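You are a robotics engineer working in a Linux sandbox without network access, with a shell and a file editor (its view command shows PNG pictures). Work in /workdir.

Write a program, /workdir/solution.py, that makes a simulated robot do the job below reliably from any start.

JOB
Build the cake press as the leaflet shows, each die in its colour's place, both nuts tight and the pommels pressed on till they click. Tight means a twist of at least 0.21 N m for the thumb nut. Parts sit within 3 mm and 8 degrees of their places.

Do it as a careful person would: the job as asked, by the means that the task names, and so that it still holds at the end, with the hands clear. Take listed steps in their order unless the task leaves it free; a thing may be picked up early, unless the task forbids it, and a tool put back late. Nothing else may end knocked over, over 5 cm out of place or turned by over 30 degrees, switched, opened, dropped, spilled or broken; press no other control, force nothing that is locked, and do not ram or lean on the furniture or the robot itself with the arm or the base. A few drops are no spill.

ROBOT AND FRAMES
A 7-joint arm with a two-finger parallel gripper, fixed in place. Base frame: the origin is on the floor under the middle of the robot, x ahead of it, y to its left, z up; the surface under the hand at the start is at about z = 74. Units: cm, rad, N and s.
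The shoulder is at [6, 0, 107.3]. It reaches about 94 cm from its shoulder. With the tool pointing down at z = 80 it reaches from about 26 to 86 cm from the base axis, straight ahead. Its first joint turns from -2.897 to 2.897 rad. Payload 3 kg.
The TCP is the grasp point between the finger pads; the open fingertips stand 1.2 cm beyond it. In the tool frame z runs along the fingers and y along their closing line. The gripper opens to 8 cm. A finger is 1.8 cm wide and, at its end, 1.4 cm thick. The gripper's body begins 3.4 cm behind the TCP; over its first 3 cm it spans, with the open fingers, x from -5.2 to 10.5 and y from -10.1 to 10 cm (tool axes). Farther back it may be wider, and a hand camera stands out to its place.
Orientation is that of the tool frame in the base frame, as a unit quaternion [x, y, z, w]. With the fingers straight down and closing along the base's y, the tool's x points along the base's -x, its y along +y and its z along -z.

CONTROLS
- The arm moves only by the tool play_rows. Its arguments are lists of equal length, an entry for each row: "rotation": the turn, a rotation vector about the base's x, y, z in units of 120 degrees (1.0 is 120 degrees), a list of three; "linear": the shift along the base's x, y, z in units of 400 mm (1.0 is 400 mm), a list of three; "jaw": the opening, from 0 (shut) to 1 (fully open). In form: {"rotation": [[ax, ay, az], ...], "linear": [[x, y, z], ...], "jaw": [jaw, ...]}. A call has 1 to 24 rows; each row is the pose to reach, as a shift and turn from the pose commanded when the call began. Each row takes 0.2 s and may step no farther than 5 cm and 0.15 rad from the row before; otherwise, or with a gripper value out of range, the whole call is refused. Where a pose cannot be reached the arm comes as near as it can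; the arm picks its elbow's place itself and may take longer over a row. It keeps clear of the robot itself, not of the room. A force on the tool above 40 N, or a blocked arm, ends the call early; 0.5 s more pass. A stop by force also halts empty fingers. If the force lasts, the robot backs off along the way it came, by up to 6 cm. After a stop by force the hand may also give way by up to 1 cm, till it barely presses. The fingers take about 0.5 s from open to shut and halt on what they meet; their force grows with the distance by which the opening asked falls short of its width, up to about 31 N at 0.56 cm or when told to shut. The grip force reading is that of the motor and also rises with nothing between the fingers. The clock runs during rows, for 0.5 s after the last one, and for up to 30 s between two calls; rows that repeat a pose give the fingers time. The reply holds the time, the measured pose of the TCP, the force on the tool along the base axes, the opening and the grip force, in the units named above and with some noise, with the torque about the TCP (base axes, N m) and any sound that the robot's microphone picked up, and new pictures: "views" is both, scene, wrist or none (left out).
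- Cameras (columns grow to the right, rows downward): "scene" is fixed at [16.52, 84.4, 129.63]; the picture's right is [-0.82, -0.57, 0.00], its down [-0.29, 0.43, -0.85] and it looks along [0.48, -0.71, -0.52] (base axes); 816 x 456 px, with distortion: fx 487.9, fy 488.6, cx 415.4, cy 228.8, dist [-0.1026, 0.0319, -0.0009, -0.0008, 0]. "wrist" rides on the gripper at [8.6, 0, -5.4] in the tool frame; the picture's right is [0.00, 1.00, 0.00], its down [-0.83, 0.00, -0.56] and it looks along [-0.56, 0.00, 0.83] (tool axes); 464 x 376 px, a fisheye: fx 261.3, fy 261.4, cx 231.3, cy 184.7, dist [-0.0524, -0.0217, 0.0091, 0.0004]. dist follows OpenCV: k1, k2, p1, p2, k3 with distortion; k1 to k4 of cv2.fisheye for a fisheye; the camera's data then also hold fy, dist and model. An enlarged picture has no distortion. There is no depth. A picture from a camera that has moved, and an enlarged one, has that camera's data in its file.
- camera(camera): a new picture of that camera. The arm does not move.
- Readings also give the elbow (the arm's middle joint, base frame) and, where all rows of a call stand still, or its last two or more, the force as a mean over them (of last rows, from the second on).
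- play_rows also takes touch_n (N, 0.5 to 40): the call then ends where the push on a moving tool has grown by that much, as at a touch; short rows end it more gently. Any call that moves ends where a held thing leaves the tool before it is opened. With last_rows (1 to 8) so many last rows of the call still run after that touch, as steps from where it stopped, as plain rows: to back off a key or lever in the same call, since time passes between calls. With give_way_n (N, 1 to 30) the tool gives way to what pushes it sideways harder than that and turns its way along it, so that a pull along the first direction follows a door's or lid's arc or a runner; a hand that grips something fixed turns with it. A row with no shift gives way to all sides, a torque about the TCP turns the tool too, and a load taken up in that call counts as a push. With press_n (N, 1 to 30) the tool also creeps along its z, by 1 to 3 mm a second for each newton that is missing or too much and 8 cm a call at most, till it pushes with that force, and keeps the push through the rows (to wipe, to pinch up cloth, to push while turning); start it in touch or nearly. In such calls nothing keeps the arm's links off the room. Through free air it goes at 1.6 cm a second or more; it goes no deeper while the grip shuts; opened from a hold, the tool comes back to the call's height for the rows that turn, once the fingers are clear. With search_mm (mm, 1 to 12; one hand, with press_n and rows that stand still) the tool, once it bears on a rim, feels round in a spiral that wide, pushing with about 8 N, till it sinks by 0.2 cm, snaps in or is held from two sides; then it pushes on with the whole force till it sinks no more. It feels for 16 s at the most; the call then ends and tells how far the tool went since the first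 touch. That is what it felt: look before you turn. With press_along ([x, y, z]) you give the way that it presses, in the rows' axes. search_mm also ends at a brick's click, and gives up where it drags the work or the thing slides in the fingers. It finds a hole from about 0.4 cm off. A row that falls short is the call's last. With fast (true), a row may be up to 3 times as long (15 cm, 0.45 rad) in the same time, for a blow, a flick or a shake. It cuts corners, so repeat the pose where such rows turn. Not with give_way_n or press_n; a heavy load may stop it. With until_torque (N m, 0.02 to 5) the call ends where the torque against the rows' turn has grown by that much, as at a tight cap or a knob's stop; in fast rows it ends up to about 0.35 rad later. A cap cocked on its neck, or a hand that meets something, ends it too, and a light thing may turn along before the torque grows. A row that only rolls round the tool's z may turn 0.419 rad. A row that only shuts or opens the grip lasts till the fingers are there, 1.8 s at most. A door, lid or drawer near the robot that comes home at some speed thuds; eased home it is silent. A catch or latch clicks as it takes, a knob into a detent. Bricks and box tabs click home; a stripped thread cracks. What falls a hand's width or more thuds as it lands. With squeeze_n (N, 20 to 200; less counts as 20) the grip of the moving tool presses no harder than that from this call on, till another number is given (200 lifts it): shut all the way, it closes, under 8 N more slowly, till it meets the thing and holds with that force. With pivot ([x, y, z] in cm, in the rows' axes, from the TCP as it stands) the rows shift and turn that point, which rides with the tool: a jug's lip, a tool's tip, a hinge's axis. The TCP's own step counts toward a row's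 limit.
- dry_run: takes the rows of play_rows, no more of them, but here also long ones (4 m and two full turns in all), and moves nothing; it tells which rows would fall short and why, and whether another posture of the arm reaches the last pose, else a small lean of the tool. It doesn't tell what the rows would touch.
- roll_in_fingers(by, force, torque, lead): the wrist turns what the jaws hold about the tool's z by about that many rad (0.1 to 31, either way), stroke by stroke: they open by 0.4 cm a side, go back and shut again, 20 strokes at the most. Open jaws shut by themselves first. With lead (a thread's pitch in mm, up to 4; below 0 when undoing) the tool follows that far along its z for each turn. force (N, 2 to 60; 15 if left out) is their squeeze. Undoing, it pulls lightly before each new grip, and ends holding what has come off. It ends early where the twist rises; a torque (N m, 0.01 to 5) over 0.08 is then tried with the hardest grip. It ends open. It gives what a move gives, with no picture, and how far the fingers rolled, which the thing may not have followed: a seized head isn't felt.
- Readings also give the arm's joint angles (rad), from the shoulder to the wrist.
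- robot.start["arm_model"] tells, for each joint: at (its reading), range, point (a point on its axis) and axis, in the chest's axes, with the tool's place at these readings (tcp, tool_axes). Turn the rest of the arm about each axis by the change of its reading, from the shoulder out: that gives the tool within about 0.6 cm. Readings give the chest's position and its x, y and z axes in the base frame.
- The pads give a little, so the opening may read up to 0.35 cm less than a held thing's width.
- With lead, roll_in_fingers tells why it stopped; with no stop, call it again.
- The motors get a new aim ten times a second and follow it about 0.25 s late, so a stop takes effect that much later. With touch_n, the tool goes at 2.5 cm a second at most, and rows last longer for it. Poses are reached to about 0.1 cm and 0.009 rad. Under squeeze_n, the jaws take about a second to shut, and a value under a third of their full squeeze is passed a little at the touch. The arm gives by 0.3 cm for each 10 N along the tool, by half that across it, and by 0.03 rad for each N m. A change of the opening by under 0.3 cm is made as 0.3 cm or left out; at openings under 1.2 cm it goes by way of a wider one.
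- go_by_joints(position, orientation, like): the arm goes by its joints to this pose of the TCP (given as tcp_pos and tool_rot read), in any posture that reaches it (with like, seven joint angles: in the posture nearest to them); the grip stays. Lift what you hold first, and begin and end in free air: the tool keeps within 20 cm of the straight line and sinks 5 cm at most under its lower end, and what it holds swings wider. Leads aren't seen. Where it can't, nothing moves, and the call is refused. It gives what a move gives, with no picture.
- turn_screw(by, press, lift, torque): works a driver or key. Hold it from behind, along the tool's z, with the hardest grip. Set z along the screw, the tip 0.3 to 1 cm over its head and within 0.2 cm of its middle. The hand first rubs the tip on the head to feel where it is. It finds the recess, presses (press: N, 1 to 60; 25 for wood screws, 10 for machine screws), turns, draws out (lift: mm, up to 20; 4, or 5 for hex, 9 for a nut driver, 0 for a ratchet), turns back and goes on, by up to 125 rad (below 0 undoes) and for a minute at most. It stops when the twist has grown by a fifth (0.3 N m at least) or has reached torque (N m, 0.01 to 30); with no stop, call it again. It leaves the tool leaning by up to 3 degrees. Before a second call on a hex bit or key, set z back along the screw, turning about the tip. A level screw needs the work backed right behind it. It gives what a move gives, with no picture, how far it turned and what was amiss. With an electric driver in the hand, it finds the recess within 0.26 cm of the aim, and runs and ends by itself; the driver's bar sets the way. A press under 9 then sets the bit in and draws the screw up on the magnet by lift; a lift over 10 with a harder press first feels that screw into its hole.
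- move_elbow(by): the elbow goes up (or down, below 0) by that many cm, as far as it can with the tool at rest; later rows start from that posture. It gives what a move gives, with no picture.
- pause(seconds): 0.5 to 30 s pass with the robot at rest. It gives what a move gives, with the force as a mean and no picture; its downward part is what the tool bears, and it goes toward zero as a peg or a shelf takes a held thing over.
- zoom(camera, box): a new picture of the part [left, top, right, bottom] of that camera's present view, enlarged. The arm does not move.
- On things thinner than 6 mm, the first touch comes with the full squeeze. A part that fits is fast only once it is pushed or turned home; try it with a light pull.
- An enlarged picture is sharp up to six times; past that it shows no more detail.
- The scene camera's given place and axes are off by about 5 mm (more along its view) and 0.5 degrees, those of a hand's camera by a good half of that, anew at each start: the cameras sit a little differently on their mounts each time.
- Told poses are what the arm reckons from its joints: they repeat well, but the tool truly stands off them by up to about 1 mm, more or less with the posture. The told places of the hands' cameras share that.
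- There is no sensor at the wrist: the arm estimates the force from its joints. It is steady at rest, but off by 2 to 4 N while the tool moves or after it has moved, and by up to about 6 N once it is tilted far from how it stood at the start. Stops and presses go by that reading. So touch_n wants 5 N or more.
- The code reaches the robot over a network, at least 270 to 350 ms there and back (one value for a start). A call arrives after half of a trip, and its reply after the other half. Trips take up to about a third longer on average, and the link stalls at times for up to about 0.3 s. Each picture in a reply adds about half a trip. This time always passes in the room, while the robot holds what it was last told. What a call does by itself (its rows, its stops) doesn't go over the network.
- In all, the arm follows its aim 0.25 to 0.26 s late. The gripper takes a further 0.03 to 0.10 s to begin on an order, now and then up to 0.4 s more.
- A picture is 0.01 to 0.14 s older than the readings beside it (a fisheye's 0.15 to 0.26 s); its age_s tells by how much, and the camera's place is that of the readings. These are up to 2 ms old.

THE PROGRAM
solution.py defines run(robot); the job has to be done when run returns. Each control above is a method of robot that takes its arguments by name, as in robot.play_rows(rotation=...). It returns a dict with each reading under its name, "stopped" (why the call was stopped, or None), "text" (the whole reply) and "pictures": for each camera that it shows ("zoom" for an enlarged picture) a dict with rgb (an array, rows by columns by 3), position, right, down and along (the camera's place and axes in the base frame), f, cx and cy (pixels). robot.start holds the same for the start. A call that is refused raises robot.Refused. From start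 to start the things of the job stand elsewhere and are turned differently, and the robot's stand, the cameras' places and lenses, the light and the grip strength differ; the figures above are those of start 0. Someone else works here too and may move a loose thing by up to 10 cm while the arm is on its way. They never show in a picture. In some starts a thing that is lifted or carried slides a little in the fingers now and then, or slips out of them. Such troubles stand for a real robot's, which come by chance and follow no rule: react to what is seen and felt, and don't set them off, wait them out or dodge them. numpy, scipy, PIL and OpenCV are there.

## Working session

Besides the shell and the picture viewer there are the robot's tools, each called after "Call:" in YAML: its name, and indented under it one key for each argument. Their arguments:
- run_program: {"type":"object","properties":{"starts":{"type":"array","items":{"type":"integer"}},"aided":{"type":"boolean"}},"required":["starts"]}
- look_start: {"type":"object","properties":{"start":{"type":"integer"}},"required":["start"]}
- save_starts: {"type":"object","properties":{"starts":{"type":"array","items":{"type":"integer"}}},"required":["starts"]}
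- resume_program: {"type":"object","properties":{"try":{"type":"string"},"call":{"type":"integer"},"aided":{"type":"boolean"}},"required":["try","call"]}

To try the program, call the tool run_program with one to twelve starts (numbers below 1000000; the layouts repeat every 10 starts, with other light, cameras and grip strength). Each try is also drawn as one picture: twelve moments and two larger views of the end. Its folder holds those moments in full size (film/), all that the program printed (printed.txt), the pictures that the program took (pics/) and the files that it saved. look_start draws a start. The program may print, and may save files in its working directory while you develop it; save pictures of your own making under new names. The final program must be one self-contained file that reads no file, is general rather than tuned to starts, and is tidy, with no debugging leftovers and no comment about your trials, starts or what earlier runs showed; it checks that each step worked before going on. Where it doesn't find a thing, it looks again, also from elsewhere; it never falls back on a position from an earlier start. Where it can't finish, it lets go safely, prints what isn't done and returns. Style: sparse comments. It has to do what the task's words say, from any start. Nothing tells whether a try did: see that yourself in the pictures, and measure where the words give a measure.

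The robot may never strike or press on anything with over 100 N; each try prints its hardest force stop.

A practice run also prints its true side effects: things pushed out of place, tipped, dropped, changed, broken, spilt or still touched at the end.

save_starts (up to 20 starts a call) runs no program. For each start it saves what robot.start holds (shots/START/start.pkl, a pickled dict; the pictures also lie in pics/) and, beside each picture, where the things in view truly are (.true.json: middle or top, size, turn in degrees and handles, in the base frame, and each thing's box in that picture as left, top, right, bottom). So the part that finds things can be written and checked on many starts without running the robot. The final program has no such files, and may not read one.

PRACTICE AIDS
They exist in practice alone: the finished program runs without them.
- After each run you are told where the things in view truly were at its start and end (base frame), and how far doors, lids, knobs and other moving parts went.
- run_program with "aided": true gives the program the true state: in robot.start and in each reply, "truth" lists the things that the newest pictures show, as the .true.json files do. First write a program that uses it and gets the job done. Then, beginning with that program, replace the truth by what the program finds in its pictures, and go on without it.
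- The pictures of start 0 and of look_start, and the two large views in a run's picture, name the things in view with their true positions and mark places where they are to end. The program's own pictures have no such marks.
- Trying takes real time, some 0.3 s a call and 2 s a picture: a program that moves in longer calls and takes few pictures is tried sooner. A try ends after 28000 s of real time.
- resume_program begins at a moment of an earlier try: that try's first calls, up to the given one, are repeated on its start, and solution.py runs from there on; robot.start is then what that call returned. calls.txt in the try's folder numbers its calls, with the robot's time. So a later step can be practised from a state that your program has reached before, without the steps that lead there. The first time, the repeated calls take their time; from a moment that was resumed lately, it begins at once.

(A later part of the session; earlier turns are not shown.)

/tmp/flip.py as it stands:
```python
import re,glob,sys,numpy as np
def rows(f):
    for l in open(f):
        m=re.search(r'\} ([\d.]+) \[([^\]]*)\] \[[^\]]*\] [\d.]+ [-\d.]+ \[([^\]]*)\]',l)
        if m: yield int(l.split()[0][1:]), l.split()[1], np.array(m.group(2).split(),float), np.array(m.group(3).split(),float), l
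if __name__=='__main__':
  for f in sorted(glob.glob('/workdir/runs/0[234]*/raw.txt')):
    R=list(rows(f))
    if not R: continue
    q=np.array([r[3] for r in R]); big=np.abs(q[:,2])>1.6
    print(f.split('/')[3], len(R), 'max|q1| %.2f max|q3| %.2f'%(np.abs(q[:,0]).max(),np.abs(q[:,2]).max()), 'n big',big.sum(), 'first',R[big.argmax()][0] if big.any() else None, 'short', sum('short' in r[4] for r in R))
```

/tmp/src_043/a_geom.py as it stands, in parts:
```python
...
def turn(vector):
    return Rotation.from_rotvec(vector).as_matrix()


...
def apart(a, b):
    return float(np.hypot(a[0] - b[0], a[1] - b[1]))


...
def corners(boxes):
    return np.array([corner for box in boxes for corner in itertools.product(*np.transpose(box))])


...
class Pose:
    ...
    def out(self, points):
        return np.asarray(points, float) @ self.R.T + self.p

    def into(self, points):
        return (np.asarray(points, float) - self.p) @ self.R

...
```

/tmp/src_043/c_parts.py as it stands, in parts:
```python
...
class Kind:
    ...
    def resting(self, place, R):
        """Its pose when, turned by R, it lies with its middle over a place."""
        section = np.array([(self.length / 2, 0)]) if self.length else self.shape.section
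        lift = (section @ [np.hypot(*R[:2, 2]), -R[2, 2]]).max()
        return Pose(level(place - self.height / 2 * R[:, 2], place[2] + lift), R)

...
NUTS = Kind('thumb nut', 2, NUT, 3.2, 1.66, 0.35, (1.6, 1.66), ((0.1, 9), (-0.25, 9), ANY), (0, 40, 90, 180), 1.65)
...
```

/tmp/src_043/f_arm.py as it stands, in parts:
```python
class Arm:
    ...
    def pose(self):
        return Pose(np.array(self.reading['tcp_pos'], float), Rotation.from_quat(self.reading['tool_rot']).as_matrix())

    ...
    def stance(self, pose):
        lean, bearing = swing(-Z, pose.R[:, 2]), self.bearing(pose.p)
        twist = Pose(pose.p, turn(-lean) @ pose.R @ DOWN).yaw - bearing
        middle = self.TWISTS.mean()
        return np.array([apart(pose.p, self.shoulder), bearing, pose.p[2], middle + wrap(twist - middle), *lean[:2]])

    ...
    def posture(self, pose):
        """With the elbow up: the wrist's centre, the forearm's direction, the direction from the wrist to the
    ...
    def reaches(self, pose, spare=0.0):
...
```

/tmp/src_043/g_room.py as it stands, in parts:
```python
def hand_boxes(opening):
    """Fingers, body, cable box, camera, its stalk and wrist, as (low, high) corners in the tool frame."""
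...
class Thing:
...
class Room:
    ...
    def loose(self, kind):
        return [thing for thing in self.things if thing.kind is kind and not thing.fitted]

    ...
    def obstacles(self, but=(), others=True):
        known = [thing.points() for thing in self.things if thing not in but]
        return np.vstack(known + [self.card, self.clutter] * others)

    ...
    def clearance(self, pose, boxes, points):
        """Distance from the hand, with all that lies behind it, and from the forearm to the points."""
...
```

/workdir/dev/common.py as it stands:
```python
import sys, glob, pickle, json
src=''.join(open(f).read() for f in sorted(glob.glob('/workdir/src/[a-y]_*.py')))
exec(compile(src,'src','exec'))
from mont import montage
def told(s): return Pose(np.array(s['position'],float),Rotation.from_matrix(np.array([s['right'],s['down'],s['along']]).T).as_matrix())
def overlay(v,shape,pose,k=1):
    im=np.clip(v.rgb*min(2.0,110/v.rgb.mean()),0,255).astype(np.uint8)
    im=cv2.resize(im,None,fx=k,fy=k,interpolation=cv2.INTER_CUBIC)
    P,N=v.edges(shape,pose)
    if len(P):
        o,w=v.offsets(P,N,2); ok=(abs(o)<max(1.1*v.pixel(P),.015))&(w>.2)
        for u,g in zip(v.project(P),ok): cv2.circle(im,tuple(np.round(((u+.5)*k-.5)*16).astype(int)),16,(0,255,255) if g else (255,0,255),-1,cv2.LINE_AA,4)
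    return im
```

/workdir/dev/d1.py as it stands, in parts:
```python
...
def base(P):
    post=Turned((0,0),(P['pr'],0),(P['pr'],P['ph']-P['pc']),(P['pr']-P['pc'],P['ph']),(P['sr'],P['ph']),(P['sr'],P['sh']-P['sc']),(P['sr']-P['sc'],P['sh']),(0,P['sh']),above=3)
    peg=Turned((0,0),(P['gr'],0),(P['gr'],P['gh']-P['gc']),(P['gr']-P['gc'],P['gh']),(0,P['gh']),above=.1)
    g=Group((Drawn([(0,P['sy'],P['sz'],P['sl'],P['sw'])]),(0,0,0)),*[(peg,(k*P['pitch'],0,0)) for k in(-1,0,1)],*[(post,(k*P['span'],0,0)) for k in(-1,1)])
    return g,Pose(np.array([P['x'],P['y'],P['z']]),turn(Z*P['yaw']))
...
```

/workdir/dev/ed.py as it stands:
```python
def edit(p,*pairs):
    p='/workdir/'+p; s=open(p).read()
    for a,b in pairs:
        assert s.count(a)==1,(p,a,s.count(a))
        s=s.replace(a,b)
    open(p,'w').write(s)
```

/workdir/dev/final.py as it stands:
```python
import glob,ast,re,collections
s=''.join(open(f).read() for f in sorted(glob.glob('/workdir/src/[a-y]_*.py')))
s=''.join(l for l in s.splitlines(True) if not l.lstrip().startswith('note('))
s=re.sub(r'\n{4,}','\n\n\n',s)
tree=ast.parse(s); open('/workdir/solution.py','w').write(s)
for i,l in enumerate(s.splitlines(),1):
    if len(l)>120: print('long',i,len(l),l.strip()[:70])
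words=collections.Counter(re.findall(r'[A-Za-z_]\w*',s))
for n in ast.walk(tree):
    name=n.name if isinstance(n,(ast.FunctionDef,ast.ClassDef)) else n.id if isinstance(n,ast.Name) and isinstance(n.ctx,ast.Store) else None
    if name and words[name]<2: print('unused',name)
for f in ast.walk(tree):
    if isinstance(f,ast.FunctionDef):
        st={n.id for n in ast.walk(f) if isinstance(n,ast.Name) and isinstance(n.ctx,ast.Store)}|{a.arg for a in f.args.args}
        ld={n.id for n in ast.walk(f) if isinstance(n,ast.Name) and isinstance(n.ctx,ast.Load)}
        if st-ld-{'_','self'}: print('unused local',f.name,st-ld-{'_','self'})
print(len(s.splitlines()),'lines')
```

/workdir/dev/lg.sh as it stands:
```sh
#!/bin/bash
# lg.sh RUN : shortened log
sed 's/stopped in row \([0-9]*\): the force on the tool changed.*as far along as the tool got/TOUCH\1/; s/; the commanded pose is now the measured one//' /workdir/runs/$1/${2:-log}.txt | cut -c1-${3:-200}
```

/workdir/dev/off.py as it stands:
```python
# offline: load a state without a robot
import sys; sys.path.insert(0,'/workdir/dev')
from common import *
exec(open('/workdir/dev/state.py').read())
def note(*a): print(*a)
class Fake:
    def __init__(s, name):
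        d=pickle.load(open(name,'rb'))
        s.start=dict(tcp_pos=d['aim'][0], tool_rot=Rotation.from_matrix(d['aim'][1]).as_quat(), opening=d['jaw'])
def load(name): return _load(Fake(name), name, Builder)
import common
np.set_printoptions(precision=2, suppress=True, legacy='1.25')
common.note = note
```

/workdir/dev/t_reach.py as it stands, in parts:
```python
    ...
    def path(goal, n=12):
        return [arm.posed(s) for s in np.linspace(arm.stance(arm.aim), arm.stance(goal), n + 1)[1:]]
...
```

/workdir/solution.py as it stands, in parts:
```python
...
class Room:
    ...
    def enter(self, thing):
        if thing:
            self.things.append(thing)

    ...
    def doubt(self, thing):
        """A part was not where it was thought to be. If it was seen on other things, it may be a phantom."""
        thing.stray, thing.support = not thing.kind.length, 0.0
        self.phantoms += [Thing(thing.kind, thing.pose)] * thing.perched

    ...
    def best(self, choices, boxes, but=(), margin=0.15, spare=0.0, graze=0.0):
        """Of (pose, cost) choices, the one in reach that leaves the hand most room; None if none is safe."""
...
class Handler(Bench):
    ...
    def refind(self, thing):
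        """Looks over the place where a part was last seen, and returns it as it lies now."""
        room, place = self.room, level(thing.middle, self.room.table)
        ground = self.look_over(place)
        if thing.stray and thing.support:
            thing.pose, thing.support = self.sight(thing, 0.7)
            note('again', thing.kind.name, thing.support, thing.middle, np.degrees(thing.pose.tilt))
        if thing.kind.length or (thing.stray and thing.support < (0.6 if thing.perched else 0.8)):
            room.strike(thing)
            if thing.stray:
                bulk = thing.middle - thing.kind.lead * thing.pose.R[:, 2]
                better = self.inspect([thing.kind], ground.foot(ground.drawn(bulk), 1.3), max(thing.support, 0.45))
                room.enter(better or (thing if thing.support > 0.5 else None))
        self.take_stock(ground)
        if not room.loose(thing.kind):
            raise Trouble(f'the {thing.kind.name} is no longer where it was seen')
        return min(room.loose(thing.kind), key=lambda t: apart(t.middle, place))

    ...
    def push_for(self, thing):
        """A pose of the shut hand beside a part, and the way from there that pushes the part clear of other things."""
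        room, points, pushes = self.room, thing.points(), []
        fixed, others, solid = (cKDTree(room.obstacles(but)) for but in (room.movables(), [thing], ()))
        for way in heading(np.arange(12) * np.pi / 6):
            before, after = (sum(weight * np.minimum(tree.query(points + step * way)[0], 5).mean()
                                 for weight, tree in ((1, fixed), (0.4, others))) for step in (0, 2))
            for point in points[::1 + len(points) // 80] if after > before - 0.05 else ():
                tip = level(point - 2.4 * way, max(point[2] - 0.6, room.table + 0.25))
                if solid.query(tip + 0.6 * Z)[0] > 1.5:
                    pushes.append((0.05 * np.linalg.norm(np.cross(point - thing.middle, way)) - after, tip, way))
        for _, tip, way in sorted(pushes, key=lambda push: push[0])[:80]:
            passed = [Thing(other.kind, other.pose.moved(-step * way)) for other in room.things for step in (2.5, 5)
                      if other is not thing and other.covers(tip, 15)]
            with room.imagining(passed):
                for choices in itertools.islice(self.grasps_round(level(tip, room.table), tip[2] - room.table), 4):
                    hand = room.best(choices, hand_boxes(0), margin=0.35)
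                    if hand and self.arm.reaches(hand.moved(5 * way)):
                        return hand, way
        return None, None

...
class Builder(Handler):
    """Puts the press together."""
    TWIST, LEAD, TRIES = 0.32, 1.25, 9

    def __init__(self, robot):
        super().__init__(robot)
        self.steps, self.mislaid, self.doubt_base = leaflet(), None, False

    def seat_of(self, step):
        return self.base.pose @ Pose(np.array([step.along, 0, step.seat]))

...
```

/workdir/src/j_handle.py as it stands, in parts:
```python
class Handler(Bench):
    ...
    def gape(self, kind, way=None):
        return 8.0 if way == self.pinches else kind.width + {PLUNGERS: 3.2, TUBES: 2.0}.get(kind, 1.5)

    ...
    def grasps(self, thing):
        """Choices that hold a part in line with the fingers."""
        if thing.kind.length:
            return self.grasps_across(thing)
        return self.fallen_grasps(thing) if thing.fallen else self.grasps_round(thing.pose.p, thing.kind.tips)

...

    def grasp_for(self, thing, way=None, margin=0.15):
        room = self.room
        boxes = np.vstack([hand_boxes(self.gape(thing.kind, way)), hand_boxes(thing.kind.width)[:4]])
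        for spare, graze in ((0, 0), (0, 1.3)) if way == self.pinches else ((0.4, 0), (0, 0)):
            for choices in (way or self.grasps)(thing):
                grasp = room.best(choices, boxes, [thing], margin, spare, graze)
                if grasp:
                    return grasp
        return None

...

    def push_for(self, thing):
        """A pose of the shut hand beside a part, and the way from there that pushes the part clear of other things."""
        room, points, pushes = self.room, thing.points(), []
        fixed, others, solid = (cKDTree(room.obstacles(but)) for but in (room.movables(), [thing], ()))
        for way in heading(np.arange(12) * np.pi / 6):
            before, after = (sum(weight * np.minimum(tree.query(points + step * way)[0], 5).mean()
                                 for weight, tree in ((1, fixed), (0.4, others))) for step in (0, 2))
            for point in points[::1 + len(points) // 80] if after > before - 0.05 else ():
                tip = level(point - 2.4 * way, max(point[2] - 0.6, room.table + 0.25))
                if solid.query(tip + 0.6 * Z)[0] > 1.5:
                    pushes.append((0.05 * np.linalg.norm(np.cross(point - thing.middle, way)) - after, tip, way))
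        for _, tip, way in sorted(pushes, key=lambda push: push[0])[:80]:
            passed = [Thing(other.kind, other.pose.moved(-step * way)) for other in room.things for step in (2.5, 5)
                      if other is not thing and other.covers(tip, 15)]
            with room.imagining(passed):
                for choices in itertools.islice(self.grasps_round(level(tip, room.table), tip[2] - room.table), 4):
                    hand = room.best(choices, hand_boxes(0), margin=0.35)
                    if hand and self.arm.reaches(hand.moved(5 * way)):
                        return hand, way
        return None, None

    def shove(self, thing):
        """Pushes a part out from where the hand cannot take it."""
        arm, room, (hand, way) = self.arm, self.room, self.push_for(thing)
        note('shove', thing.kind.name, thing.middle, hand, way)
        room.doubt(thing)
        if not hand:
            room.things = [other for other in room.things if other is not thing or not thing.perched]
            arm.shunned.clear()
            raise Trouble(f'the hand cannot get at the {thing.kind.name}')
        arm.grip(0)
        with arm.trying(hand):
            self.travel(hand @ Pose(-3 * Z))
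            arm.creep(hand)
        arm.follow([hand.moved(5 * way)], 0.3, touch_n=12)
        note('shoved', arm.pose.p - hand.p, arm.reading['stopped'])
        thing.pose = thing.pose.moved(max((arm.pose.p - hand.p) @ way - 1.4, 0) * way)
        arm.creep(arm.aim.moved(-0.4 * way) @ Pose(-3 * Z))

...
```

Call:
run_program:
  starts: [41,42,47,48,40]
  aided: true

```text
start 41: the program ran to its end; ended at 7461 s after 2587 calls; force stops 0; side effects: cp bush0 is still touched; picture: runs/043_start41/film.png
truly, at the start (base frame, cm): press base middle [63.5, -7.5, 79.1], turned -89.0 degrees; bed plate middle [74.5, -5.5, 75.6], turned -86.0 degrees; guide bar middle [46.9, -5.1, 74.5], turned 71.0 degrees; yellow pattern die middle [76.9, 34.3, 74.8], turned 44.0 degrees; forming tube middle [71.8, 20.6, 75.7], turned -16.0 degrees; plunger middle [53.0, -26.2, 78.6], turned 8.0 degrees; guide bush middle [40.2, -23.6, 74.9], turned 70.0 degrees; red pattern die middle [35.0, 8.6, 74.8], turned 151.0 degrees; forming tube middle [83.1, 24.2, 75.7], turned -32.0 degrees; plunger middle [64.8, -36.8, 78.6], turned -84.0 degrees; guide bush middle [59.3, -39.0, 74.9], turned 175.0 degrees; green pattern die middle [47.5, 29.3, 74.8], turned 143.0 degrees; forming tube middle [56.2, 17.4, 75.7], turned 160.0 degrees; plunger middle [73.5, -26.5, 78.6], turned -158.0 degrees; guide bush middle [54.2, -49.3, 74.9], turned -26.0 degrees; black pommel middle [67.1, -30.2, 75.4], turned -97.0 degrees
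truly, at the end (base frame, cm): press base middle [63.5, -7.5, 79.1], turned -89.0 degrees; bed plate middle [63.4, -7.5, 76.0], turned 91.0 degrees; guide bar middle [63.4, -7.6, 82.3], turned 91.0 degrees; forming tube middle [63.1, 0.3, 77.3], turned -148.0 degrees; plunger middle [63.4, -7.5, 81.9], turned 135.0 degrees; guide bush middle [10.8, 3.1, 14.9], turned 7.0 degrees; forming tube middle [63.5, -15.3, 77.3], turned 43.0 degrees; plunger middle [63.2, 0.3, 81.8], turned -48.0 degrees; guide bush middle [63.3, -7.5, 82.8], turned -129.0 degrees; forming tube middle [63.4, -7.5, 77.3], turned 140.0 degrees; plunger middle [63.6, -15.3, 81.9], turned -123.0 degrees; guide bush middle [63.2, 0.3, 82.8], turned -134.0 degrees; black pommel middle [67.1, -30.2, 75.4], turned -97.0 degrees; black pommel middle [73.3, -40.1, 75.4], turned 109.0 degrees; black pommel middle [60.3, -48.7, 75.4], turned -34.0 degrees; thumb nut middle [64.9, 32.8, 74.8], turned 160.0 degrees
Try 1: the part slipped out of the fingers.
Try 1: the part slipped out of the fingers.
Try 1: the part slipped out of the fingers.
Try 1: the part slipped out of the fingers.
Try 2: the green die was not seen on its seat.
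Try 1: the part slipped out of the fingers.
Try 1: the part slipped out of the fingers.
Try 2: the tube was not seen on its seat.
Try 1: the part slipped out of the fingers.
Try 1: the part slipped out of the fingers.
Try 2: the plunger was not seen on its seat.
Try 1: the part slipped out of the fingers.
Try 2: the grasp missed the plunger.
Try 1: the part slipped out of the fingers.
Try 1: the part slipped out of the fingers.
Try 1: the part slipped out of the fingers.
Try 2: the bush was not seen on its seat.
Try 3: the bush is no longer where it was seen.
Try 4: the bush is no longer where it was seen.
Try 1: the part slipped out of the fingers.
Try 2: the bush was not seen on its seat.
Try 1: the bush is no longer where it was seen.
Try 2: the bush is no longer where it was seen.
Try 3: the bush is no longer where it was seen.
Try 4: no bush was found.
Try 5: the bush is no longer where it was seen.
Try 6: the bush is no longer where it was seen.
Try 7: the hand cannot get at the bush.
Try 8: the bush is no longer where it was seen.
Try 9: the bush is no longer where it was seen.
Stopped, as 9 tries failed. Not fitted: bush, thumb nut, thumb nut, pommel, pommel, pommel.

start 42: the program ran to its end; ended at 4643 s after 1826 calls; force stops 0; side effects: none; picture: runs/043_start42/film.png
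truly, at the start (base frame, cm): press base middle [62.3, 9.5, 79.1], turned -93.0 degrees; bed plate middle [75.8, 6.9, 75.6], turned -94.0 degrees; guide bar middle [42.9, 2.6, 74.5], turned -138.0 degrees; yellow pattern die middle [56.1, 30.7, 74.8], turned -41.0 degrees; forming tube middle [54.2, 39.5, 75.7], turned -90.0 degrees; plunger middle [61.4, -34.0, 78.6], turned 150.0 degrees; guide bush middle [70.2, -37.0, 74.9], turned 102.0 degrees; red pattern die middle [76.0, 47.3, 74.8], turned 78.0 degrees; forming tube middle [68.0, 32.8, 75.7], turned 164.0 degrees; plunger middle [53.8, -19.1, 78.6], turned 85.0 degrees; guide bush middle [63.4, -15.0, 74.9], turned -100.0 degrees; green pattern die middle [58.7, 49.5, 74.8], turned -158.0 degrees; forming tube middle [49.4, 22.9, 75.7], turned 179.0 degrees; plunger middle [77.0, -34.0, 78.6], turned 77.0 degrees; guide bush middle [42.0, -13.8, 74.9], turned 94.0 degrees; black pommel middle [38.1, -21.3, 75.4], turned -25.0 degrees
truly, at the end (base frame, cm): press base middle [62.2, 9.5, 79.1], turned -93.0 degrees; bed plate middle [62.2, 9.5, 76.0], turned -93.0 degrees; guide bar middle [62.1, 9.6, 82.3], turned -93.0 degrees; forming tube middle [61.7, 1.8, 77.3], turned -68.0 degrees; plunger middle [62.6, 17.3, 81.8], turned -86.0 degrees; guide bush middle [61.8, 1.7, 82.7], turned 17.0 degrees; forming tube middle [62.5, 17.3, 77.3], turned 2.0 degrees; plunger middle [62.0, 9.5, 81.8], turned -71.0 degrees; guide bush middle [62.1, 9.5, 82.7], turned -119.0 degrees; forming tube middle [62.1, 9.5, 77.3], turned 121.0 degrees; plunger middle [61.7, 1.7, 81.8], turned 116.0 degrees; guide bush middle [62.6, 17.4, 82.7], turned 108.0 degrees; black pommel middle [61.7, 1.7, 86.6], turned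 -67.0 degrees; black pommel middle [62.0, 9.5, 86.6], turned 83.0 degrees; black pommel middle [62.6, 17.4, 86.7], turned -66.0 degrees; thumb nut middle [61.5, -4.0, 83.6], turned 72.0 degrees
Try 1: the part slipped out of the fingers.
Try 1: the part slipped out of the fingers.
Try 1: the part slipped out of the fingers.
Try 1: the part slipped out of the fingers.
Try 2: the part slipped out of the fingers.
Try 1: the part slipped out of the fingers.
Try 2: the tube does not sit right in the fingers.
Try 3: the tube is no longer where it was seen.
Try 1: the part slipped out of the fingers.
Try 1: the part slipped out of the fingers.
Try 2: the tube is no longer where it was seen.
Try 1: the part slipped out of the fingers.
Try 2: the plunger was not seen on its seat.
Try 1: the part slipped out of the fingers.
Try 1: the part slipped out of the fingers.
Try 1: the part slipped out of the fingers.
Try 2: the guide bar was not seen on its seat.
Try 1: the part slipped out of the fingers.
Try 1: the part slipped out of the fingers.
Try 1: the part slipped out of the fingers.
Try 1: the part slipped out of the fingers.
Try 2: the thumb nut was not seen on its seat.
Try 1: the part slipped out of the fingers.
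Try 2: the pommel was not seen on its seat.
Try 1: the part slipped out of the fingers.
Try 2: the part slipped out of the fingers.
Try 1: the part slipped out of the fingers.
Try 2: the pommel was not seen on its seat.
The press is built.

start 47: the program ran to its end; ended at 4020 s after 1771 calls; force stops 0; side effects: none; picture: runs/043_start47/film.png
truly, at the start (base frame, cm): press base middle [67.3, 9.4, 79.1], turned -88.0 degrees; bed plate middle [79.4, 17.4, 75.6], turned -96.0 degrees; guide bar middle [50.3, 7.7, 74.5], turned 121.0 degrees; yellow pattern die middle [51.9, 44.8, 74.8], turned -170.0 degrees; forming tube middle [48.5, 27.7, 75.7], turned -87.0 degrees; plunger middle [55.5, -14.2, 78.6], turned 4.0 degrees; guide bush middle [62.2, -11.9, 74.9], turned -176.0 degrees; red pattern die middle [78.4, 39.3, 74.8], turned -163.0 degrees; forming tube middle [41.5, 43.5, 75.7], turned 143.0 degrees; plunger middle [77.2, -10.8, 78.6], turned 44.0 degrees; guide bush middle [48.2, -21.7, 74.9], turned -54.0 degrees; green pattern die middle [59.9, 54.3, 74.8], turned 174.0 degrees; forming tube middle [69.6, 37.4, 75.7], turned 176.0 degrees; plunger middle [70.2, -20.8, 78.6], turned -102.0 degrees; guide bush middle [57.8, -24.2, 74.9], turned 68.0 degrees; black pommel middle [71.9, -28.5, 75.4], turned -39.0 degrees
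truly, at the end (base frame, cm): press base middle [67.3, 9.4, 79.1], turned -88.0 degrees; bed plate middle [67.3, 9.3, 76.0], turned -88.0 degrees; guide bar middle [67.3, 9.4, 82.3], turned -88.0 degrees; forming tube middle [67.2, 9.4, 77.3], turned 176.0 degrees; plunger middle [66.9, 17.1, 81.8], turned 28.0 degrees; guide bush middle [67.3, 9.4, 82.7], turned -150.0 degrees; forming tube middle [67.5, 1.5, 77.3], turned 170.0 degrees; plunger middle [67.3, 9.4, 81.8], turned -28.0 degrees; guide bush middle [67.6, 1.6, 82.7], turned -14.0 degrees; forming tube middle [67.0, 17.1, 77.3], turned -1.0 degrees; plunger middle [67.5, 1.5, 81.8], turned -136.0 degrees; guide bush middle [67.0, 17.1, 82.7], turned 151.0 degrees; black pommel middle [67.3, 9.4, 86.7], turned 8.0 degrees; black pommel middle [67.5, 1.5, 86.6], turned 27.0 degrees; black pommel middle [66.9, 17.1, 86.6], turned 14.0 degrees; thumb nut middle [66.9, 22.9, 83.6], turned 94.0 degrees
Try 1: the part slipped out of the fingers.
Try 1: the part slipped out of the fingers.
Try 2: the yellow die was not seen on its seat.
Try 1: the part slipped out of the fingers.
Try 2: the green die was not seen on its seat.
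Try 3: the green die is no longer where it was seen.
Try 1: the part slipped out of the fingers.
Try 2: the tube was not seen on its seat.
Try 1: the part slipped out of the fingers.
Try 1: the part slipped out of the fingers.
Try 1: the part slipped out of the fingers.
Try 2: the plunger was not seen on its seat.
Try 1: the part slipped out of the fingers.
Try 1: the part slipped out of the fingers.
Try 2: the plunger was not seen on its seat.
Try 1: the part slipped out of the fingers.
Try 1: the part slipped out of the fingers.
Try 1: the part slipped out of the fingers.
Try 1: the part slipped out of the fingers.
Try 1: the part slipped out of the fingers.
Try 2: the thumb nut was not seen on its seat.
Try 3: the thumb nut is no longer where it was seen.
Try 1: the part slipped out of the fingers.
Try 1: the part slipped out of the fingers.
Try 1: the part slipped out of the fingers.
Try 2: there is no free place for the pommel.
Try 1: the part slipped out of the fingers.
Try 2: the pommel was not seen on its seat.
The press is built.

start 48: the program ran to its end; ended at 4600 s after 1720 calls; force stops 0; side effects: none; picture: runs/043_start48/film.png
truly, at the start (base frame, cm): press base middle [62.7, 12.2, 79.1], turned -89.0 degrees; bed plate middle [77.5, 11.2, 75.6], turned -99.0 degrees; guide bar middle [53.5, 10.0, 74.5], turned -90.0 degrees; yellow pattern die middle [44.6, 0.2, 74.8], turned -146.0 degrees; forming tube middle [44.0, 49.3, 75.7], turned 75.0 degrees; plunger middle [74.0, -14.7, 78.6], turned 90.0 degrees; guide bush middle [80.2, -9.8, 74.9], turned 115.0 degrees; red pattern die middle [59.4, 52.6, 74.8], turned 127.0 degrees; forming tube middle [81.5, 37.4, 75.7], turned 29.0 degrees; plunger middle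 [46.4, -9.9, 78.6], turned 70.0 degrees; guide bush middle [75.5, -32.2, 74.9], turned -138.0 degrees; green pattern die middle [43.2, 34.6, 74.8], turned 77.0 degrees; forming tube middle [67.4, 43.5, 75.7], turned 43.0 degrees; plunger middle [65.4, -17.6, 78.6], turned -111.0 degrees; guide bush middle [67.8, -27.1, 74.9], turned 142.0 degrees; black pommel middle [41.7, -19.8, 75.4], turned 156.0 degrees
truly, at the end (base frame, cm): press base middle [62.7, 12.2, 79.1], turned -89.0 degrees; bed plate middle [62.6, 12.2, 76.0], turned -89.0 degrees; guide bar middle [62.7, 12.2, 82.3], turned -89.0 degrees; forming tube middle [62.5, 20.0, 77.3], turned -71.0 degrees; plunger middle [62.5, 20.0, 81.8], turned 157.0 degrees; guide bush middle [29.5, 3.3, 74.9], turned 50.0 degrees; forming tube middle [62.8, 4.4, 77.3], turned 86.0 degrees; plunger middle [62.6, 12.2, 81.9], turned 178.0 degrees; guide bush middle [62.6, 20.0, 82.8], turned -93.0 degrees; forming tube middle [62.6, 12.2, 77.3], turned 23.0 degrees; plunger middle [62.8, 4.4, 81.8], turned -100.0 degrees; guide bush middle [62.7, 12.3, 82.8], turned -172.0 degrees; black pommel middle [41.7, -19.8, 75.4], turned 156.0 degrees; black pommel middle [58.1, -28.6, 75.4], turned -140.0 degrees; black pommel middle [77.7, -24.5, 75.4], turned -8.0 degrees; thumb nut middle [59.5, 42.1, 74.8], turned -84.0 degrees
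Try 1: the part slipped out of the fingers.
Try 1: the part slipped out of the fingers.
Try 1: the part slipped out of the fingers.
Try 1: the part slipped out of the fingers.
Try 1: the part slipped out of the fingers.
Try 1: the part slipped out of the fingers.
Try 1: the part slipped out of the fingers.
Try 1: the part slipped out of the fingers.
Try 1: the part slipped out of the fingers.
Try 2: the plunger was not seen on its seat.
Try 3: the part slipped out of the fingers.
Try 1: the part slipped out of the fingers.
Try 1: the bush is no longer where it was seen.
Try 2: the bush is no longer where it was seen.
Try 3: the bush is no longer where it was seen.
Try 4: the bush is no longer where it was seen.
Try 5: the bush is no longer where it was seen.
Try 6: the hand cannot get at the bush.
Try 7: no bush was found.
Try 8: the bush is no longer where it was seen.
Try 9: the part slipped out of the fingers.
Stopped, as 9 tries failed. Not fitted: bush, thumb nut, thumb nut, pommel, pommel, pommel.

start 40: the program ran to its end; ended at 2308 s after 977 calls; force stops 0; side effects: none; picture: runs/043_start40/film.png
truly, at the start (base frame, cm): press base middle [59.4, 6.4, 79.1], turned -95.0 degrees; bed plate middle [73.3, 0.0, 75.6], turned -87.0 degrees; guide bar middle [48.0, 5.4, 74.5], turned 83.0 degrees; yellow pattern die middle [39.5, 42.5, 74.8], turned 155.0 degrees; forming tube middle [52.6, 36.4, 75.7], turned -101.0 degrees; plunger middle [65.3, -23.6, 78.6], turned 165.0 degrees; guide bush middle [55.3, -27.7, 74.9], turned -119.0 degrees; red pattern die middle [79.7, 43.9, 74.8], turned 19.0 degrees; forming tube middle [63.1, 30.3, 75.7], turned 12.0 degrees; plunger middle [59.8, -15.5, 78.6], turned 20.0 degrees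; guide bush middle [80.3, -11.4, 74.9], turned -107.0 degrees; green pattern die middle [33.5, 16.7, 74.8], turned -57.0 degrees; forming tube middle [62.5, 39.7, 75.7], turned 26.0 degrees; plunger middle [48.2, -33.9, 78.6], turned 166.0 degrees; guide bush middle [50.7, -16.2, 74.9], turned -150.0 degrees; black pommel middle [76.6, -25.6, 75.4], turned -15.0 degrees
truly, at the end (base frame, cm): press base middle [59.4, 6.4, 79.1], turned -95.0 degrees; bed plate middle [59.4, 6.4, 76.0], turned -95.0 degrees; guide bar middle [59.5, 6.5, 82.3], turned 85.0 degrees; forming tube middle [60.0, 14.2, 77.3], turned 75.0 degrees; plunger middle [60.0, 14.2, 81.9], turned -133.0 degrees; guide bush middle [58.8, -1.3, 82.7], turned -72.0 degrees; forming tube middle [59.4, 6.4, 77.3], turned 23.0 degrees; plunger middle [59.4, 6.4, 81.8], turned 43.0 degrees; guide bush middle [60.1, 14.2, 82.7], turned -85.0 degrees; forming tube middle [58.7, -1.4, 77.3], turned 61.0 degrees; plunger middle [58.8, -1.4, 81.9], turned -148.0 degrees; guide bush middle [59.4, 6.4, 82.7], turned -115.0 degrees; black pommel middle [76.6, -25.6, 75.4], turned -15.0 degrees; black pommel middle [79.2, -33.9, 75.4], turned 112.0 degrees; black pommel middle [67.4, -39.9, 75.4], turned 117.0 degrees; thumb nut middle [52.7, -0.5, 74.8], turned -80.0 degrees
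Try 1: the part slipped out of the fingers.
Try 2: the red die was not seen on its seat.
Try 1: the part slipped out of the fingers.
Try 1: the part slipped out of the fingers.
Try 1: the part slipped out of the fingers.
Try 1: the part slipped out of the fingers.
Try 1: the part slipped out of the fingers.
Try 1: the part slipped out of the fingers.
Try 1: the part slipped out of the fingers.
Try 2: the plunger was not seen on its seat.
Try 1: the part slipped out of the fingers.
Try 1: the part slipped out of the fingers.
Try 2: the bush was not seen on its seat.
Try 1: the part slipped out of the fingers.
Try 1: the part slipped out of the fingers.
Try 2: the hand cannot get at the thumb nut.
Try 3: the hand cannot get at the thumb nut.
Try 4: the hand cannot get at the thumb nut.
Try 5: the hand cannot get at the thumb nut.
Try 6: the hand cannot get at the thumb nut.
Try 7: the hand cannot get at the thumb nut.
Try 8: the hand cannot get at the thumb nut.
Try 9: the hand cannot get at the thumb nut.
Stopped, as 9 tries failed. Not fitted: thumb nut, pommel, pommel, pommel.
```

```bash
cd /workdir; python /tmp/flip.py | grep ^043; grep -c unwound runs/043_*/log.txt; grep -h unwound runs/043_*/log.txt | awk '{print $NF}' | sort | uniq -c; echo == 40; dev/lg.sh 043_start40 log 200 | tac | awk '{print} /INJECT/{exit}' | tac | head -24; echo == 48;  dev/lg.sh 043_start48 log 200 | grep -v "ranked" | awk '/state12/{f=1} f' | grep -v inspect | cut -c1-150 | head -70
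```

```text
043_start40 637 max|q1| 1.60 max|q3| 1.09 n big 0 first None short 0
043_start41 1349 max|q1| 2.17 max|q3| 2.79 n big 27 first 215 short 0
043_start42 1177 max|q1| 2.37 max|q3| 2.30 n big 11 first 858 short 0
043_start47 1210 max|q1| 2.82 max|q3| 2.81 n big 90 first 1153 short 0
043_start48 911 max|q1| 1.43 max|q3| 0.97 n big 0 first None short 0
runs/043_start40/log.txt:0
runs/043_start41/log.txt:4
runs/043_start42/log.txt:2
runs/043_start47/log.txt:17
runs/043_start48/log.txt:0
     23 None
== 40
#893 INJECT at [52.16 -1.31 86.323]
#896 TRUTH []
#896 TROUBLE the part slipped out of the fingers
#900 inspect [53.591 3.843 73.98] [thumb nut]
#900   ranked [[thumb nut 0 0.32 -21 [55.083 3.226 74.812]] [thumb nut 40 0.3 -28 [54.641 4.392 75.195]] [thumb nut 90 0.3 -37 [54.968 4.357 75.59]]]
#900   ranked [[thumb nut 122 0.73 46 ^ [53.067 3.34 77.844]] [thumb nut 56 0.86 45 ^ [54.584 4.389 75.875]] [thumb nut 56 0.84 43 ^ [54.621 4.397 75.819]]]
#903   ranked []
#904 inspect [67.388 -1.106 73.98] [thumb nut]
#904   ranked [[thumb nut 90 0.58 17 [68.827 -2.622 75.592]] [thumb nut 0 0.4 -9 [67.31 -1.101 74.818]] [thumb nut 40 0.36 -14 [67.263 -0.944 75.19]]]
#904   ranked [[thumb nut 1 0.78 44 ^ [65.281 -1.162 76.824]] [thumb nut 90 0.58 17 [68.827 -2.622 75.592]] [thumb nut 179 0.53 8 ^ [65.324 -1.162 77.374]]]
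#907   ranked [[thumb nut 1 0.39 -18 ^ [65.272 -1.163 76.832]] [thumb nut 90 0.29 -22 [68.819 -2.622 75.59]]]
#908 inspect [69.065 19.853 73.98] [thumb nut]
#908   ranked [[thumb nut 0 0.45 1 [69.03 19.622 74.82]] [thumb nut 90 0.37 -13 [68.934 19.563 75.592]] [thumb nut 40 0.36 -15 [68.914 19.502 75.191]]]
#908   ranked [[thumb nut 1 0.73 37 ^ [66.989 18.469 76.687]] [thumb nut 1 0.73 37 ^ [67.068 18.519 76.62]] [thumb nut 1 0.73 36 ^ [66.985 18.469 76.69]]]
#911   ranked [[thumb nut 1 0.46 -7 ^ [66.763 18.334 76.881]] [thumb nut 1 0.44 -10 ^ [66.843 18.38 76.813]] [thumb nut 1 0.44 -10 ^ [66.821 18.367 76.832]]]
#914 inspect [53.109 1.827 73.98] [thumb nut]
#914   ranked [[thumb nut 40 0.27 -28 [54.532 1.363 75.194]] [thumb nut 0 0.26 -30 [54.779 2.384 74.81]] [thumb nut 180 0.22 -59 [54.756 1.926 74.811]]]
#914   ranked [[thumb nut 115 0.73 45 ^ [55.28 1.896 75.736]] [thumb nut 116 0.72 45 ^ [54.057 3.747 77.019]] [thumb nut 115 0.72 44 ^ [55.145 1.491 75.902]]]
#917   ranked [[thumb nut 63 0.46 -8 ^ [53.468 3.795 76.316]]]
#918 inspect [65.093 7.167 73.98] [thumb nut]
#918   ranked [[thumb nut 0 0.71 41 [65.41 7.102 74.786]] [thumb nut 40 0.56 16 [65.334 7.108 75.171]] [thumb nut 180 0.51 15 [65.817 7.151 74.776]]]
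#918   ranked [[thumb nut 1 0.78 44 ^ [65.856 7.156 74.103]] [thumb nut 1 0.77 43 ^ [65.945 7.168 73.985]] [thumb nut 0 0.71 41 [65.41 7.102 74.786]]]
#921   ranked [[thumb nut 0 0.42 -5 [65.442 7.11 74.738]] [thumb nut 36 0.44 -10 ^ [65.632 7.173 74.697]]]
#922 inspect [64.254 -2.34 73.98] [thumb nut]
== 48
#760 STEP state12.pkl
#777 again bush 0.386 [62.663 15.919 77.1] 122.017
#798 sight bush 0.907 [0.088 -0.044 0.017] [0 0 -0] [15 0 -0]
#801 grip 2.48 28.2
#803 hold bush 0.974 [0.034 -0.038 2.417] [0.076 -0.042 -0.012] [-0.478 0.486 -0] 2.48
#806 hold bush 0.949 [0.02 -0.038 2.428] [-0.014 0.001 0.011] [-0.071 -0.124 0] 2.48
#806 target bush 0.93 [0.01 -0.071 0.004] [0.064 0.032 -0.005] 15.95
#810 lowered bush 0.082 [-0.006 -0.013 0.082] [0.2 -0.7 2.2]
#813 seated bush 0.735 [-0.027 -0.011 0.053]
#813 STEP state13.pkl
#850 again bush 0.294 [60.15 13.812 80.547] 49.331
#867 TROUBLE the bush is no longer where it was seen
#901 again bush 0.224 [60.035 24.714 80.895] 102.737
#915 TROUBLE the bush is no longer where it was seen
#937 again bush 0.201 [62.419 13.258 78.793] 46.296
#954 TROUBLE the bush is no longer where it was seen
#1008 again bush 0.47 [62.218 27.377 77.355] 116.5
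#1032 TROUBLE the bush is no longer where it was seen
#1192 again bush 0.275 [64.659 19.746 80.533] 91.728
#1213 TROUBLE the bush is no longer where it was seen
#1372 again bush 0.545 [61.635 5.076 79.179] 56
#1373 shove bush [61.635 5.076 79.179] None None
#1373 TROUBLE the hand cannot get at the bush
#1605 TROUBLE no bush was found
#1644 again bush 0.312 [25.382 13.187 74.985] 75.423
#1658 TROUBLE the bush is no longer where it was seen
#1680 again bush 0.196 [64.676 11.717 76.372] 49.068
#1688 sight bush 0.87 [-0.105 -0.07 -0.02] [0 0 4.313] [155.179 5.829 22.686]
#1691 grip 2.54 28.4
#1693 hold bush 0.821 [-0.994 -0.036 1.543] [-0.02 -0.038 0.015] [0.537 0.986 0.002] 2.54
#1693 park [45.678 12.378 73.984] 0.355 0 [98.669 -34.542 -17.004]
#1696 hold bush 0.823 [-0.995 -0.048 1.534] [-0.001 -0.013 -0.009] [0.492 -0.269 0.003] 2.54
#1697 set down [0.011 0.062 0.056] TOUCH11 [1.107 0.52 -0.607 2.505 -0.986 0.464 -0.529]
#1703 again bush 0.773 [45.747 12.362 74.934] 0
#1710 sight bush 0.932 [0.081 -0.022 -0] [-0 0 0] [15 0 -0]
#1713 grip 2.51 27.6
#1715 hold bush 0.964 [0.013 -0.046 2.276] [0.031 -0.046 -0.05] [-0.258 0.187 -0] 2.51
#1715 INJECT at [62.779 4.34 90.756]
#1718 TRUTH [[[29.5 3.3 74.9] 180] [[62.6 20 82.8] 0] [[62.7 12.3 82.8] 0]]
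#1718 TROUBLE the part slipped out of the fingers
#1720 end 5964.406 2097.226
```

```bash
cd /workdir; dev/lg.sh 043_start40 log 170 | tac | awk '{print} /INJECT/{exit}' | tac | grep -v "ranked\|inspect" | head -12; dev/lg.sh 043_start40 log 200 | tail -8
cat > /tmp/v40.py <<'E'
exec(open('/workdir/dev/off.py').read())
import time
b=load(sorted(glob.glob('/workdir/runs/043_start40/state*.pkl'))[-1]); r=b.room
print(b.base.pose.p, np.degrees(b.base.pose.yaw), r.table)
for t in r.loose(NUTS): r.things.remove(t)
t=Thing(NUTS,Pose(np.array([52.7,-.5,r.table])),stray=True); r.things.append(t)
print('local',b.base.pose.into(t.pose.p), [(x.kind.name,x.pose.p) for x in r.things if not x.fitted and apart(x.pose.p,t.pose.p)<20])
t0=time.time(); g=b.grasp_for(t); print('grasp',g and np.degrees(b.arm.stance(g)[3:]),time.time()-t0)
print('push',b.push_for(t))
t.pose=NUTS.resting(np.array([52.7,-.5,r.table]),turn(np.pi*X))
print('flipped',b.grasp_for(t) is not None,b.grasp_for(t,b.rough_grasps) is not None,b.push_for(t))
E
timeout 250 python /tmp/v40.py
```

```text
#893 INJECT at [52.16 -1.31 86.323]
#896 TRUTH []
#896 TROUBLE the part slipped out of the fingers
#938 again thumb nut 0.715 [51.885 -3.24 75.294] 90.824
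#938 shove thumb nut [51.885 -3.24 75.294] [50.633 -6.306 77.027][34.3 -176.7 -0] [0 1 0]
#943 shoved [0.027 4.986 -0.017] None
#947 shove thumb nut [52.603 -0.544 74.774] None None
#947 TROUBLE the hand cannot get at the thumb nut
#951 shove thumb nut [52.605 -0.547 74.767] None None
#951 TROUBLE the hand cannot get at the thumb nut
#955 shove thumb nut [52.639 -0.54 74.767] None None
#955 TROUBLE the hand cannot get at the thumb nut
#971   ranked [[thumb nut 0 0.96 81 [52.598 -0.544 74.756]] [thumb nut 40 0.61 24 [52.661 -0.556 75.217]] [thumb nut 180 0.49 10 [52.882 -0.545 74.859]]]
#971 shove thumb nut [52.598 -0.544 74.756] None None
#971 TROUBLE the hand cannot get at the thumb nut
#975 inspect [52.303 -0.541 73.98] [thumb nut]
#975   ranked [[thumb nut 0 0.97 83 [52.58 -0.553 74.766]] [thumb nut 40 0.58 19 [52.662 -0.564 75.212]] [thumb nut 180 0.48 7 [52.865 -0.553 74.866]]]
#975 shove thumb nut [52.58 -0.553 74.766] None None
#975 TROUBLE the hand cannot get at the thumb nut
#977 end 3131.262 506.426
[59.4   6.45 75.58] -94.76916797453586 73.98
local [ 7.48 -6.09 -1.6 ] [('base', array([59.4 ,  6.45, 75.58])), ('thumb nut', array([52.7 , -0.5 , 73.98]))]
grasp None 2.9756596088409424
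push (None, None)
flipped False False (None, None)
```

```bash
cd /workdir; cat > /tmp/v40.py <<'E'
exec(open('/workdir/dev/off.py').read())
b=load(sorted(glob.glob('/workdir/runs/043_start40/state*.pkl'))[-1]); r=b.room
for t in r.loose(NUTS): r.things.remove(t)
t=Thing(NUTS,Pose(np.array([52.6,-.54,r.table])),stray=True); r.things.append(t)
boxes = np.vstack([hand_boxes(b.gape(NUTS)), hand_boxes(NUTS.width)[:4]]); known=r.obstacles([t],False); hull=corners(boxes)
for k,ch in enumerate(b.grasps(t)):
    res=[]
    for pose,c in ch:
        low=pose.out(hull)[:,2].min()
        res.append((round(r.clearance(pose,boxes,known[known[:,2]>low-.03]),2),round(low-r.table,2),bool(b.arm.reaches(pose)),round(b.arm.posture(pose)[3],2),np.degrees(b.arm.stance(pose)[3:]).round()))
    print(k,sorted(res,key=lambda x:-x[0])[:2], '| reach', sorted([x for x in res if x[2]],key=lambda x:-x[0])[:1])
E
timeout 250 python /tmp/v40.py
```

```text
0 [(-0.7, 0.35, True, 0.22, array([15.,  0., -0.])), (-0.79, 0.35, True, 0.22, array([-25.,   0.,  -0.]))] | reach [(-0.7, 0.35, True, 0.22, array([15.,  0., -0.]))]
1 [(-0.03, 0.2, False, 0.02, array([-5., -1., -8.])), (-0.05, 0.2, False, -0.01, array([ 0., -0., -8.]))] | reach [(-1.19, 0.2, True, 0.43, array([175.,   1.,   8.]))]
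2 [(0.59, 0.2, False, -0.2, array([ -5.,  -1., -15.])), (0.51, 0.2, False, -0.2, array([  0.,  -0., -15.]))] | reach [(-1.86, 0.2, True, 0.61, array([-10.,   3.,  15.]))]
3 [(0.61, 0.2, False, -0.4, array([ -5.,  -2., -22.])), (0.44, 0.2, False, -0.4, array([  0.,  -0., -22.]))] | reach [(-2.02, 0.2, True, 0.36, array([ 85., -22.,   2.]))]
4 [(0.52, 0.2, False, -0.57, array([ -5.,  -3., -27.])), (0.36, 0.2, False, -0.57, array([  0.,  -0., -28.]))] | reach [(-1.95, 0.2, True, 0.29, array([-95.,  27.,  -3.]))]
5 [(0.35, -1.47, False, -0.85, array([ -5.,  -4., -37.])), (0.2, -1.47, False, -0.85, array([  0.,  -0., -37.]))] | reach [(-1.98, 0.2, True, 0.44, array([-90.,  37.,  -0.]))]
6 [(0.46, 0.2, False, 0.08, array([-5., -1., -8.])), (0.4, 0.2, False, -0.02, array([ 0., -0., -8.]))] | reach [(-1.31, 0.2, True, 0.44, array([175.,   1.,   8.]))]
7 [(1.07, 0.2, False, -0.08, array([ -5.,  -1., -15.])), (0.99, 0.2, False, -0.21, array([  0.,  -0., -15.]))] | reach [(-1.92, 0.2, True, 0.62, array([ 5., -1., 15.]))]
8 [(1.07, 0.2, False, -0.41, array([ -5.,  -2., -22.])), (0.9, 0.2, False, -0.41, array([  0.,  -0., -22.]))] | reach [(-1.92, 0.2, True, 0.36, array([ 84., -22.,   2.]))]
9 [(0.96, 0.2, False, -0.58, array([ -5.,  -3., -27.])), (0.8, 0.2, False, -0.58, array([  0.,  -0., -28.]))] | reach [(-1.97, 0.2, True, 0.3, array([-94.,  27.,  -3.]))]
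10 [(0.76, -1.47, False, -0.86, array([ -5.,  -4., -37.])), (0.6, -1.47, False, -0.87, array([  0.,  -0., -37.]))] | reach [(-1.98, 0.2, True, 0.36, array([ 94., -37.,  -3.]))]
```

```bash
cd /workdir; cat > /tmp/v40.py <<'E'
exec(open('/workdir/dev/off.py').read())
import time, inspect, textwrap
b=load(sorted(glob.glob('/workdir/runs/043_start40/state*.pkl'))[-1]); r=b.room
for t in r.loose(NUTS): r.things.remove(t)
t=Thing(NUTS,Pose(np.array([52.6,-.54,r.table])),stray=True); r.things.append(t)
src=open('/workdir/src/j_handle.py').read(); a=src.index('    def push_for'); src=textwrap.dedent(src[a:src.index('    def shove')])
for name,s in (('all',src.replace('[:80]','').replace('    for _, tip, way in sorted','    print(len(pushes))\n    for _, tip, way in sorted')),('m.15',src.replace('margin=0.35','margin=0.15'))):
    exec(s); t0=time.time(); h,w=push_for(b,t); print(name,h and (h.p,np.degrees(b.arm.stance(h)[3:])),w,time.time()-t0)
E
timeout 280 python /tmp/v40.py
```

```text
11
all None None 9.226870059967041
m.15 (array([51.04, -3.36, 75.43]), array([ 5.,  0., -0.])) [0. 1. 0.] 8.018337965011597
```

```bash
cd /workdir; cat > /tmp/e5.py <<'E'
import sys; sys.path.insert(0,'/workdir/dev')
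import ed
def edit(f,a,b): ed.edit(f'src/{f}.py',(a,b))
edit('j_handle',"room.best(choices, hand_boxes(0), margin=0.35)","room.best(choices, hand_boxes(0))")
edit('j_handle','''                room.enter(better or (thing if thing.support > 0.5 else None))
''','''                if better or thing.support > 0.5:
                    room.enter(better or thing)
                else:
                    room.doubt(thing)
''')
edit('k_job',"0.32, 1.25, 9","0.32, 1.25, 14")
E
python /tmp/e5.py; python dev/final.py; python -m pyflakes solution.py 2>/dev/null | head; python -c "
import ast;t=ast.parse(open('solution.py').read());print('ok')"; grep -n "note\|open(\|pickle\|truth\|_dump\|traceback" solution.py; grep -n "#" solution.py | cut -c1-170; wc -l solution.py; md5sum solution.py; cp solution.py /tmp/final_a.py
```

```text
unused run
unused __matmul__
unused local press_before {'kind'}
1928 lines
ok
119:# Shapes. edges(eye) gives the edge points seen from there, each with the direction across its edge.
206:# The press. Heights count from each part's underside; the base's frame lies in the middle of its top,
207:# with x along it and the yellow stripe toward -y.
238:# What shows of a seat from above.
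251:    tips: float           # height of the fingertips in the grasp
252:    face: tuple           # radius and height of the circle that shows best from above
253:    tint: tuple           # ranges of log red/green, green/blue and brightness against the wood
254:    rests: tuple = (0,)   # the tilts, in degrees, at which it can lie on the table
255:    waist: float = 0.0    # where along its axis it is taken when it has fallen over
257:    lead: float = 0.0     # how far along its axis its middle lies from its bulk
298:# Pictures and the fitting of shapes to them.
651:                # The joints move in small steps, so a reading only nudges the belief in what was commanded.
714:    stray: bool = False   # it may have fallen or been knocked, so it may lie any way up
716:    perched: bool = False  # it lies on other things
1212:            # After a fall it may lie higher or lower, with an end or a side on something.
1281:    # How far the hand can lean next to the table, with its camera or with its cable box downward.
1318:    # Each of these gives sets of (pose, cost) choices, the better sets first.
1646:    rims: tuple             # heights at which it has to enter something, the first one first
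1647:    top: object             # what shows of it when it sits
1648:    target: object = None   # what shows of its seat
1650:    tap: float = 0.0        # the opening at which the fingertips can press on it
1759:            # The stem has some play: the bush draws it into the middle of the bar's hole.
1892:            except (Trouble, ValueError, cv2.error) as trouble:  # the last two: a picture with nothing to fit in it
1928 solution.py
316dd25b93cbc1b598b66ae56e48d1f4  solution.py
```

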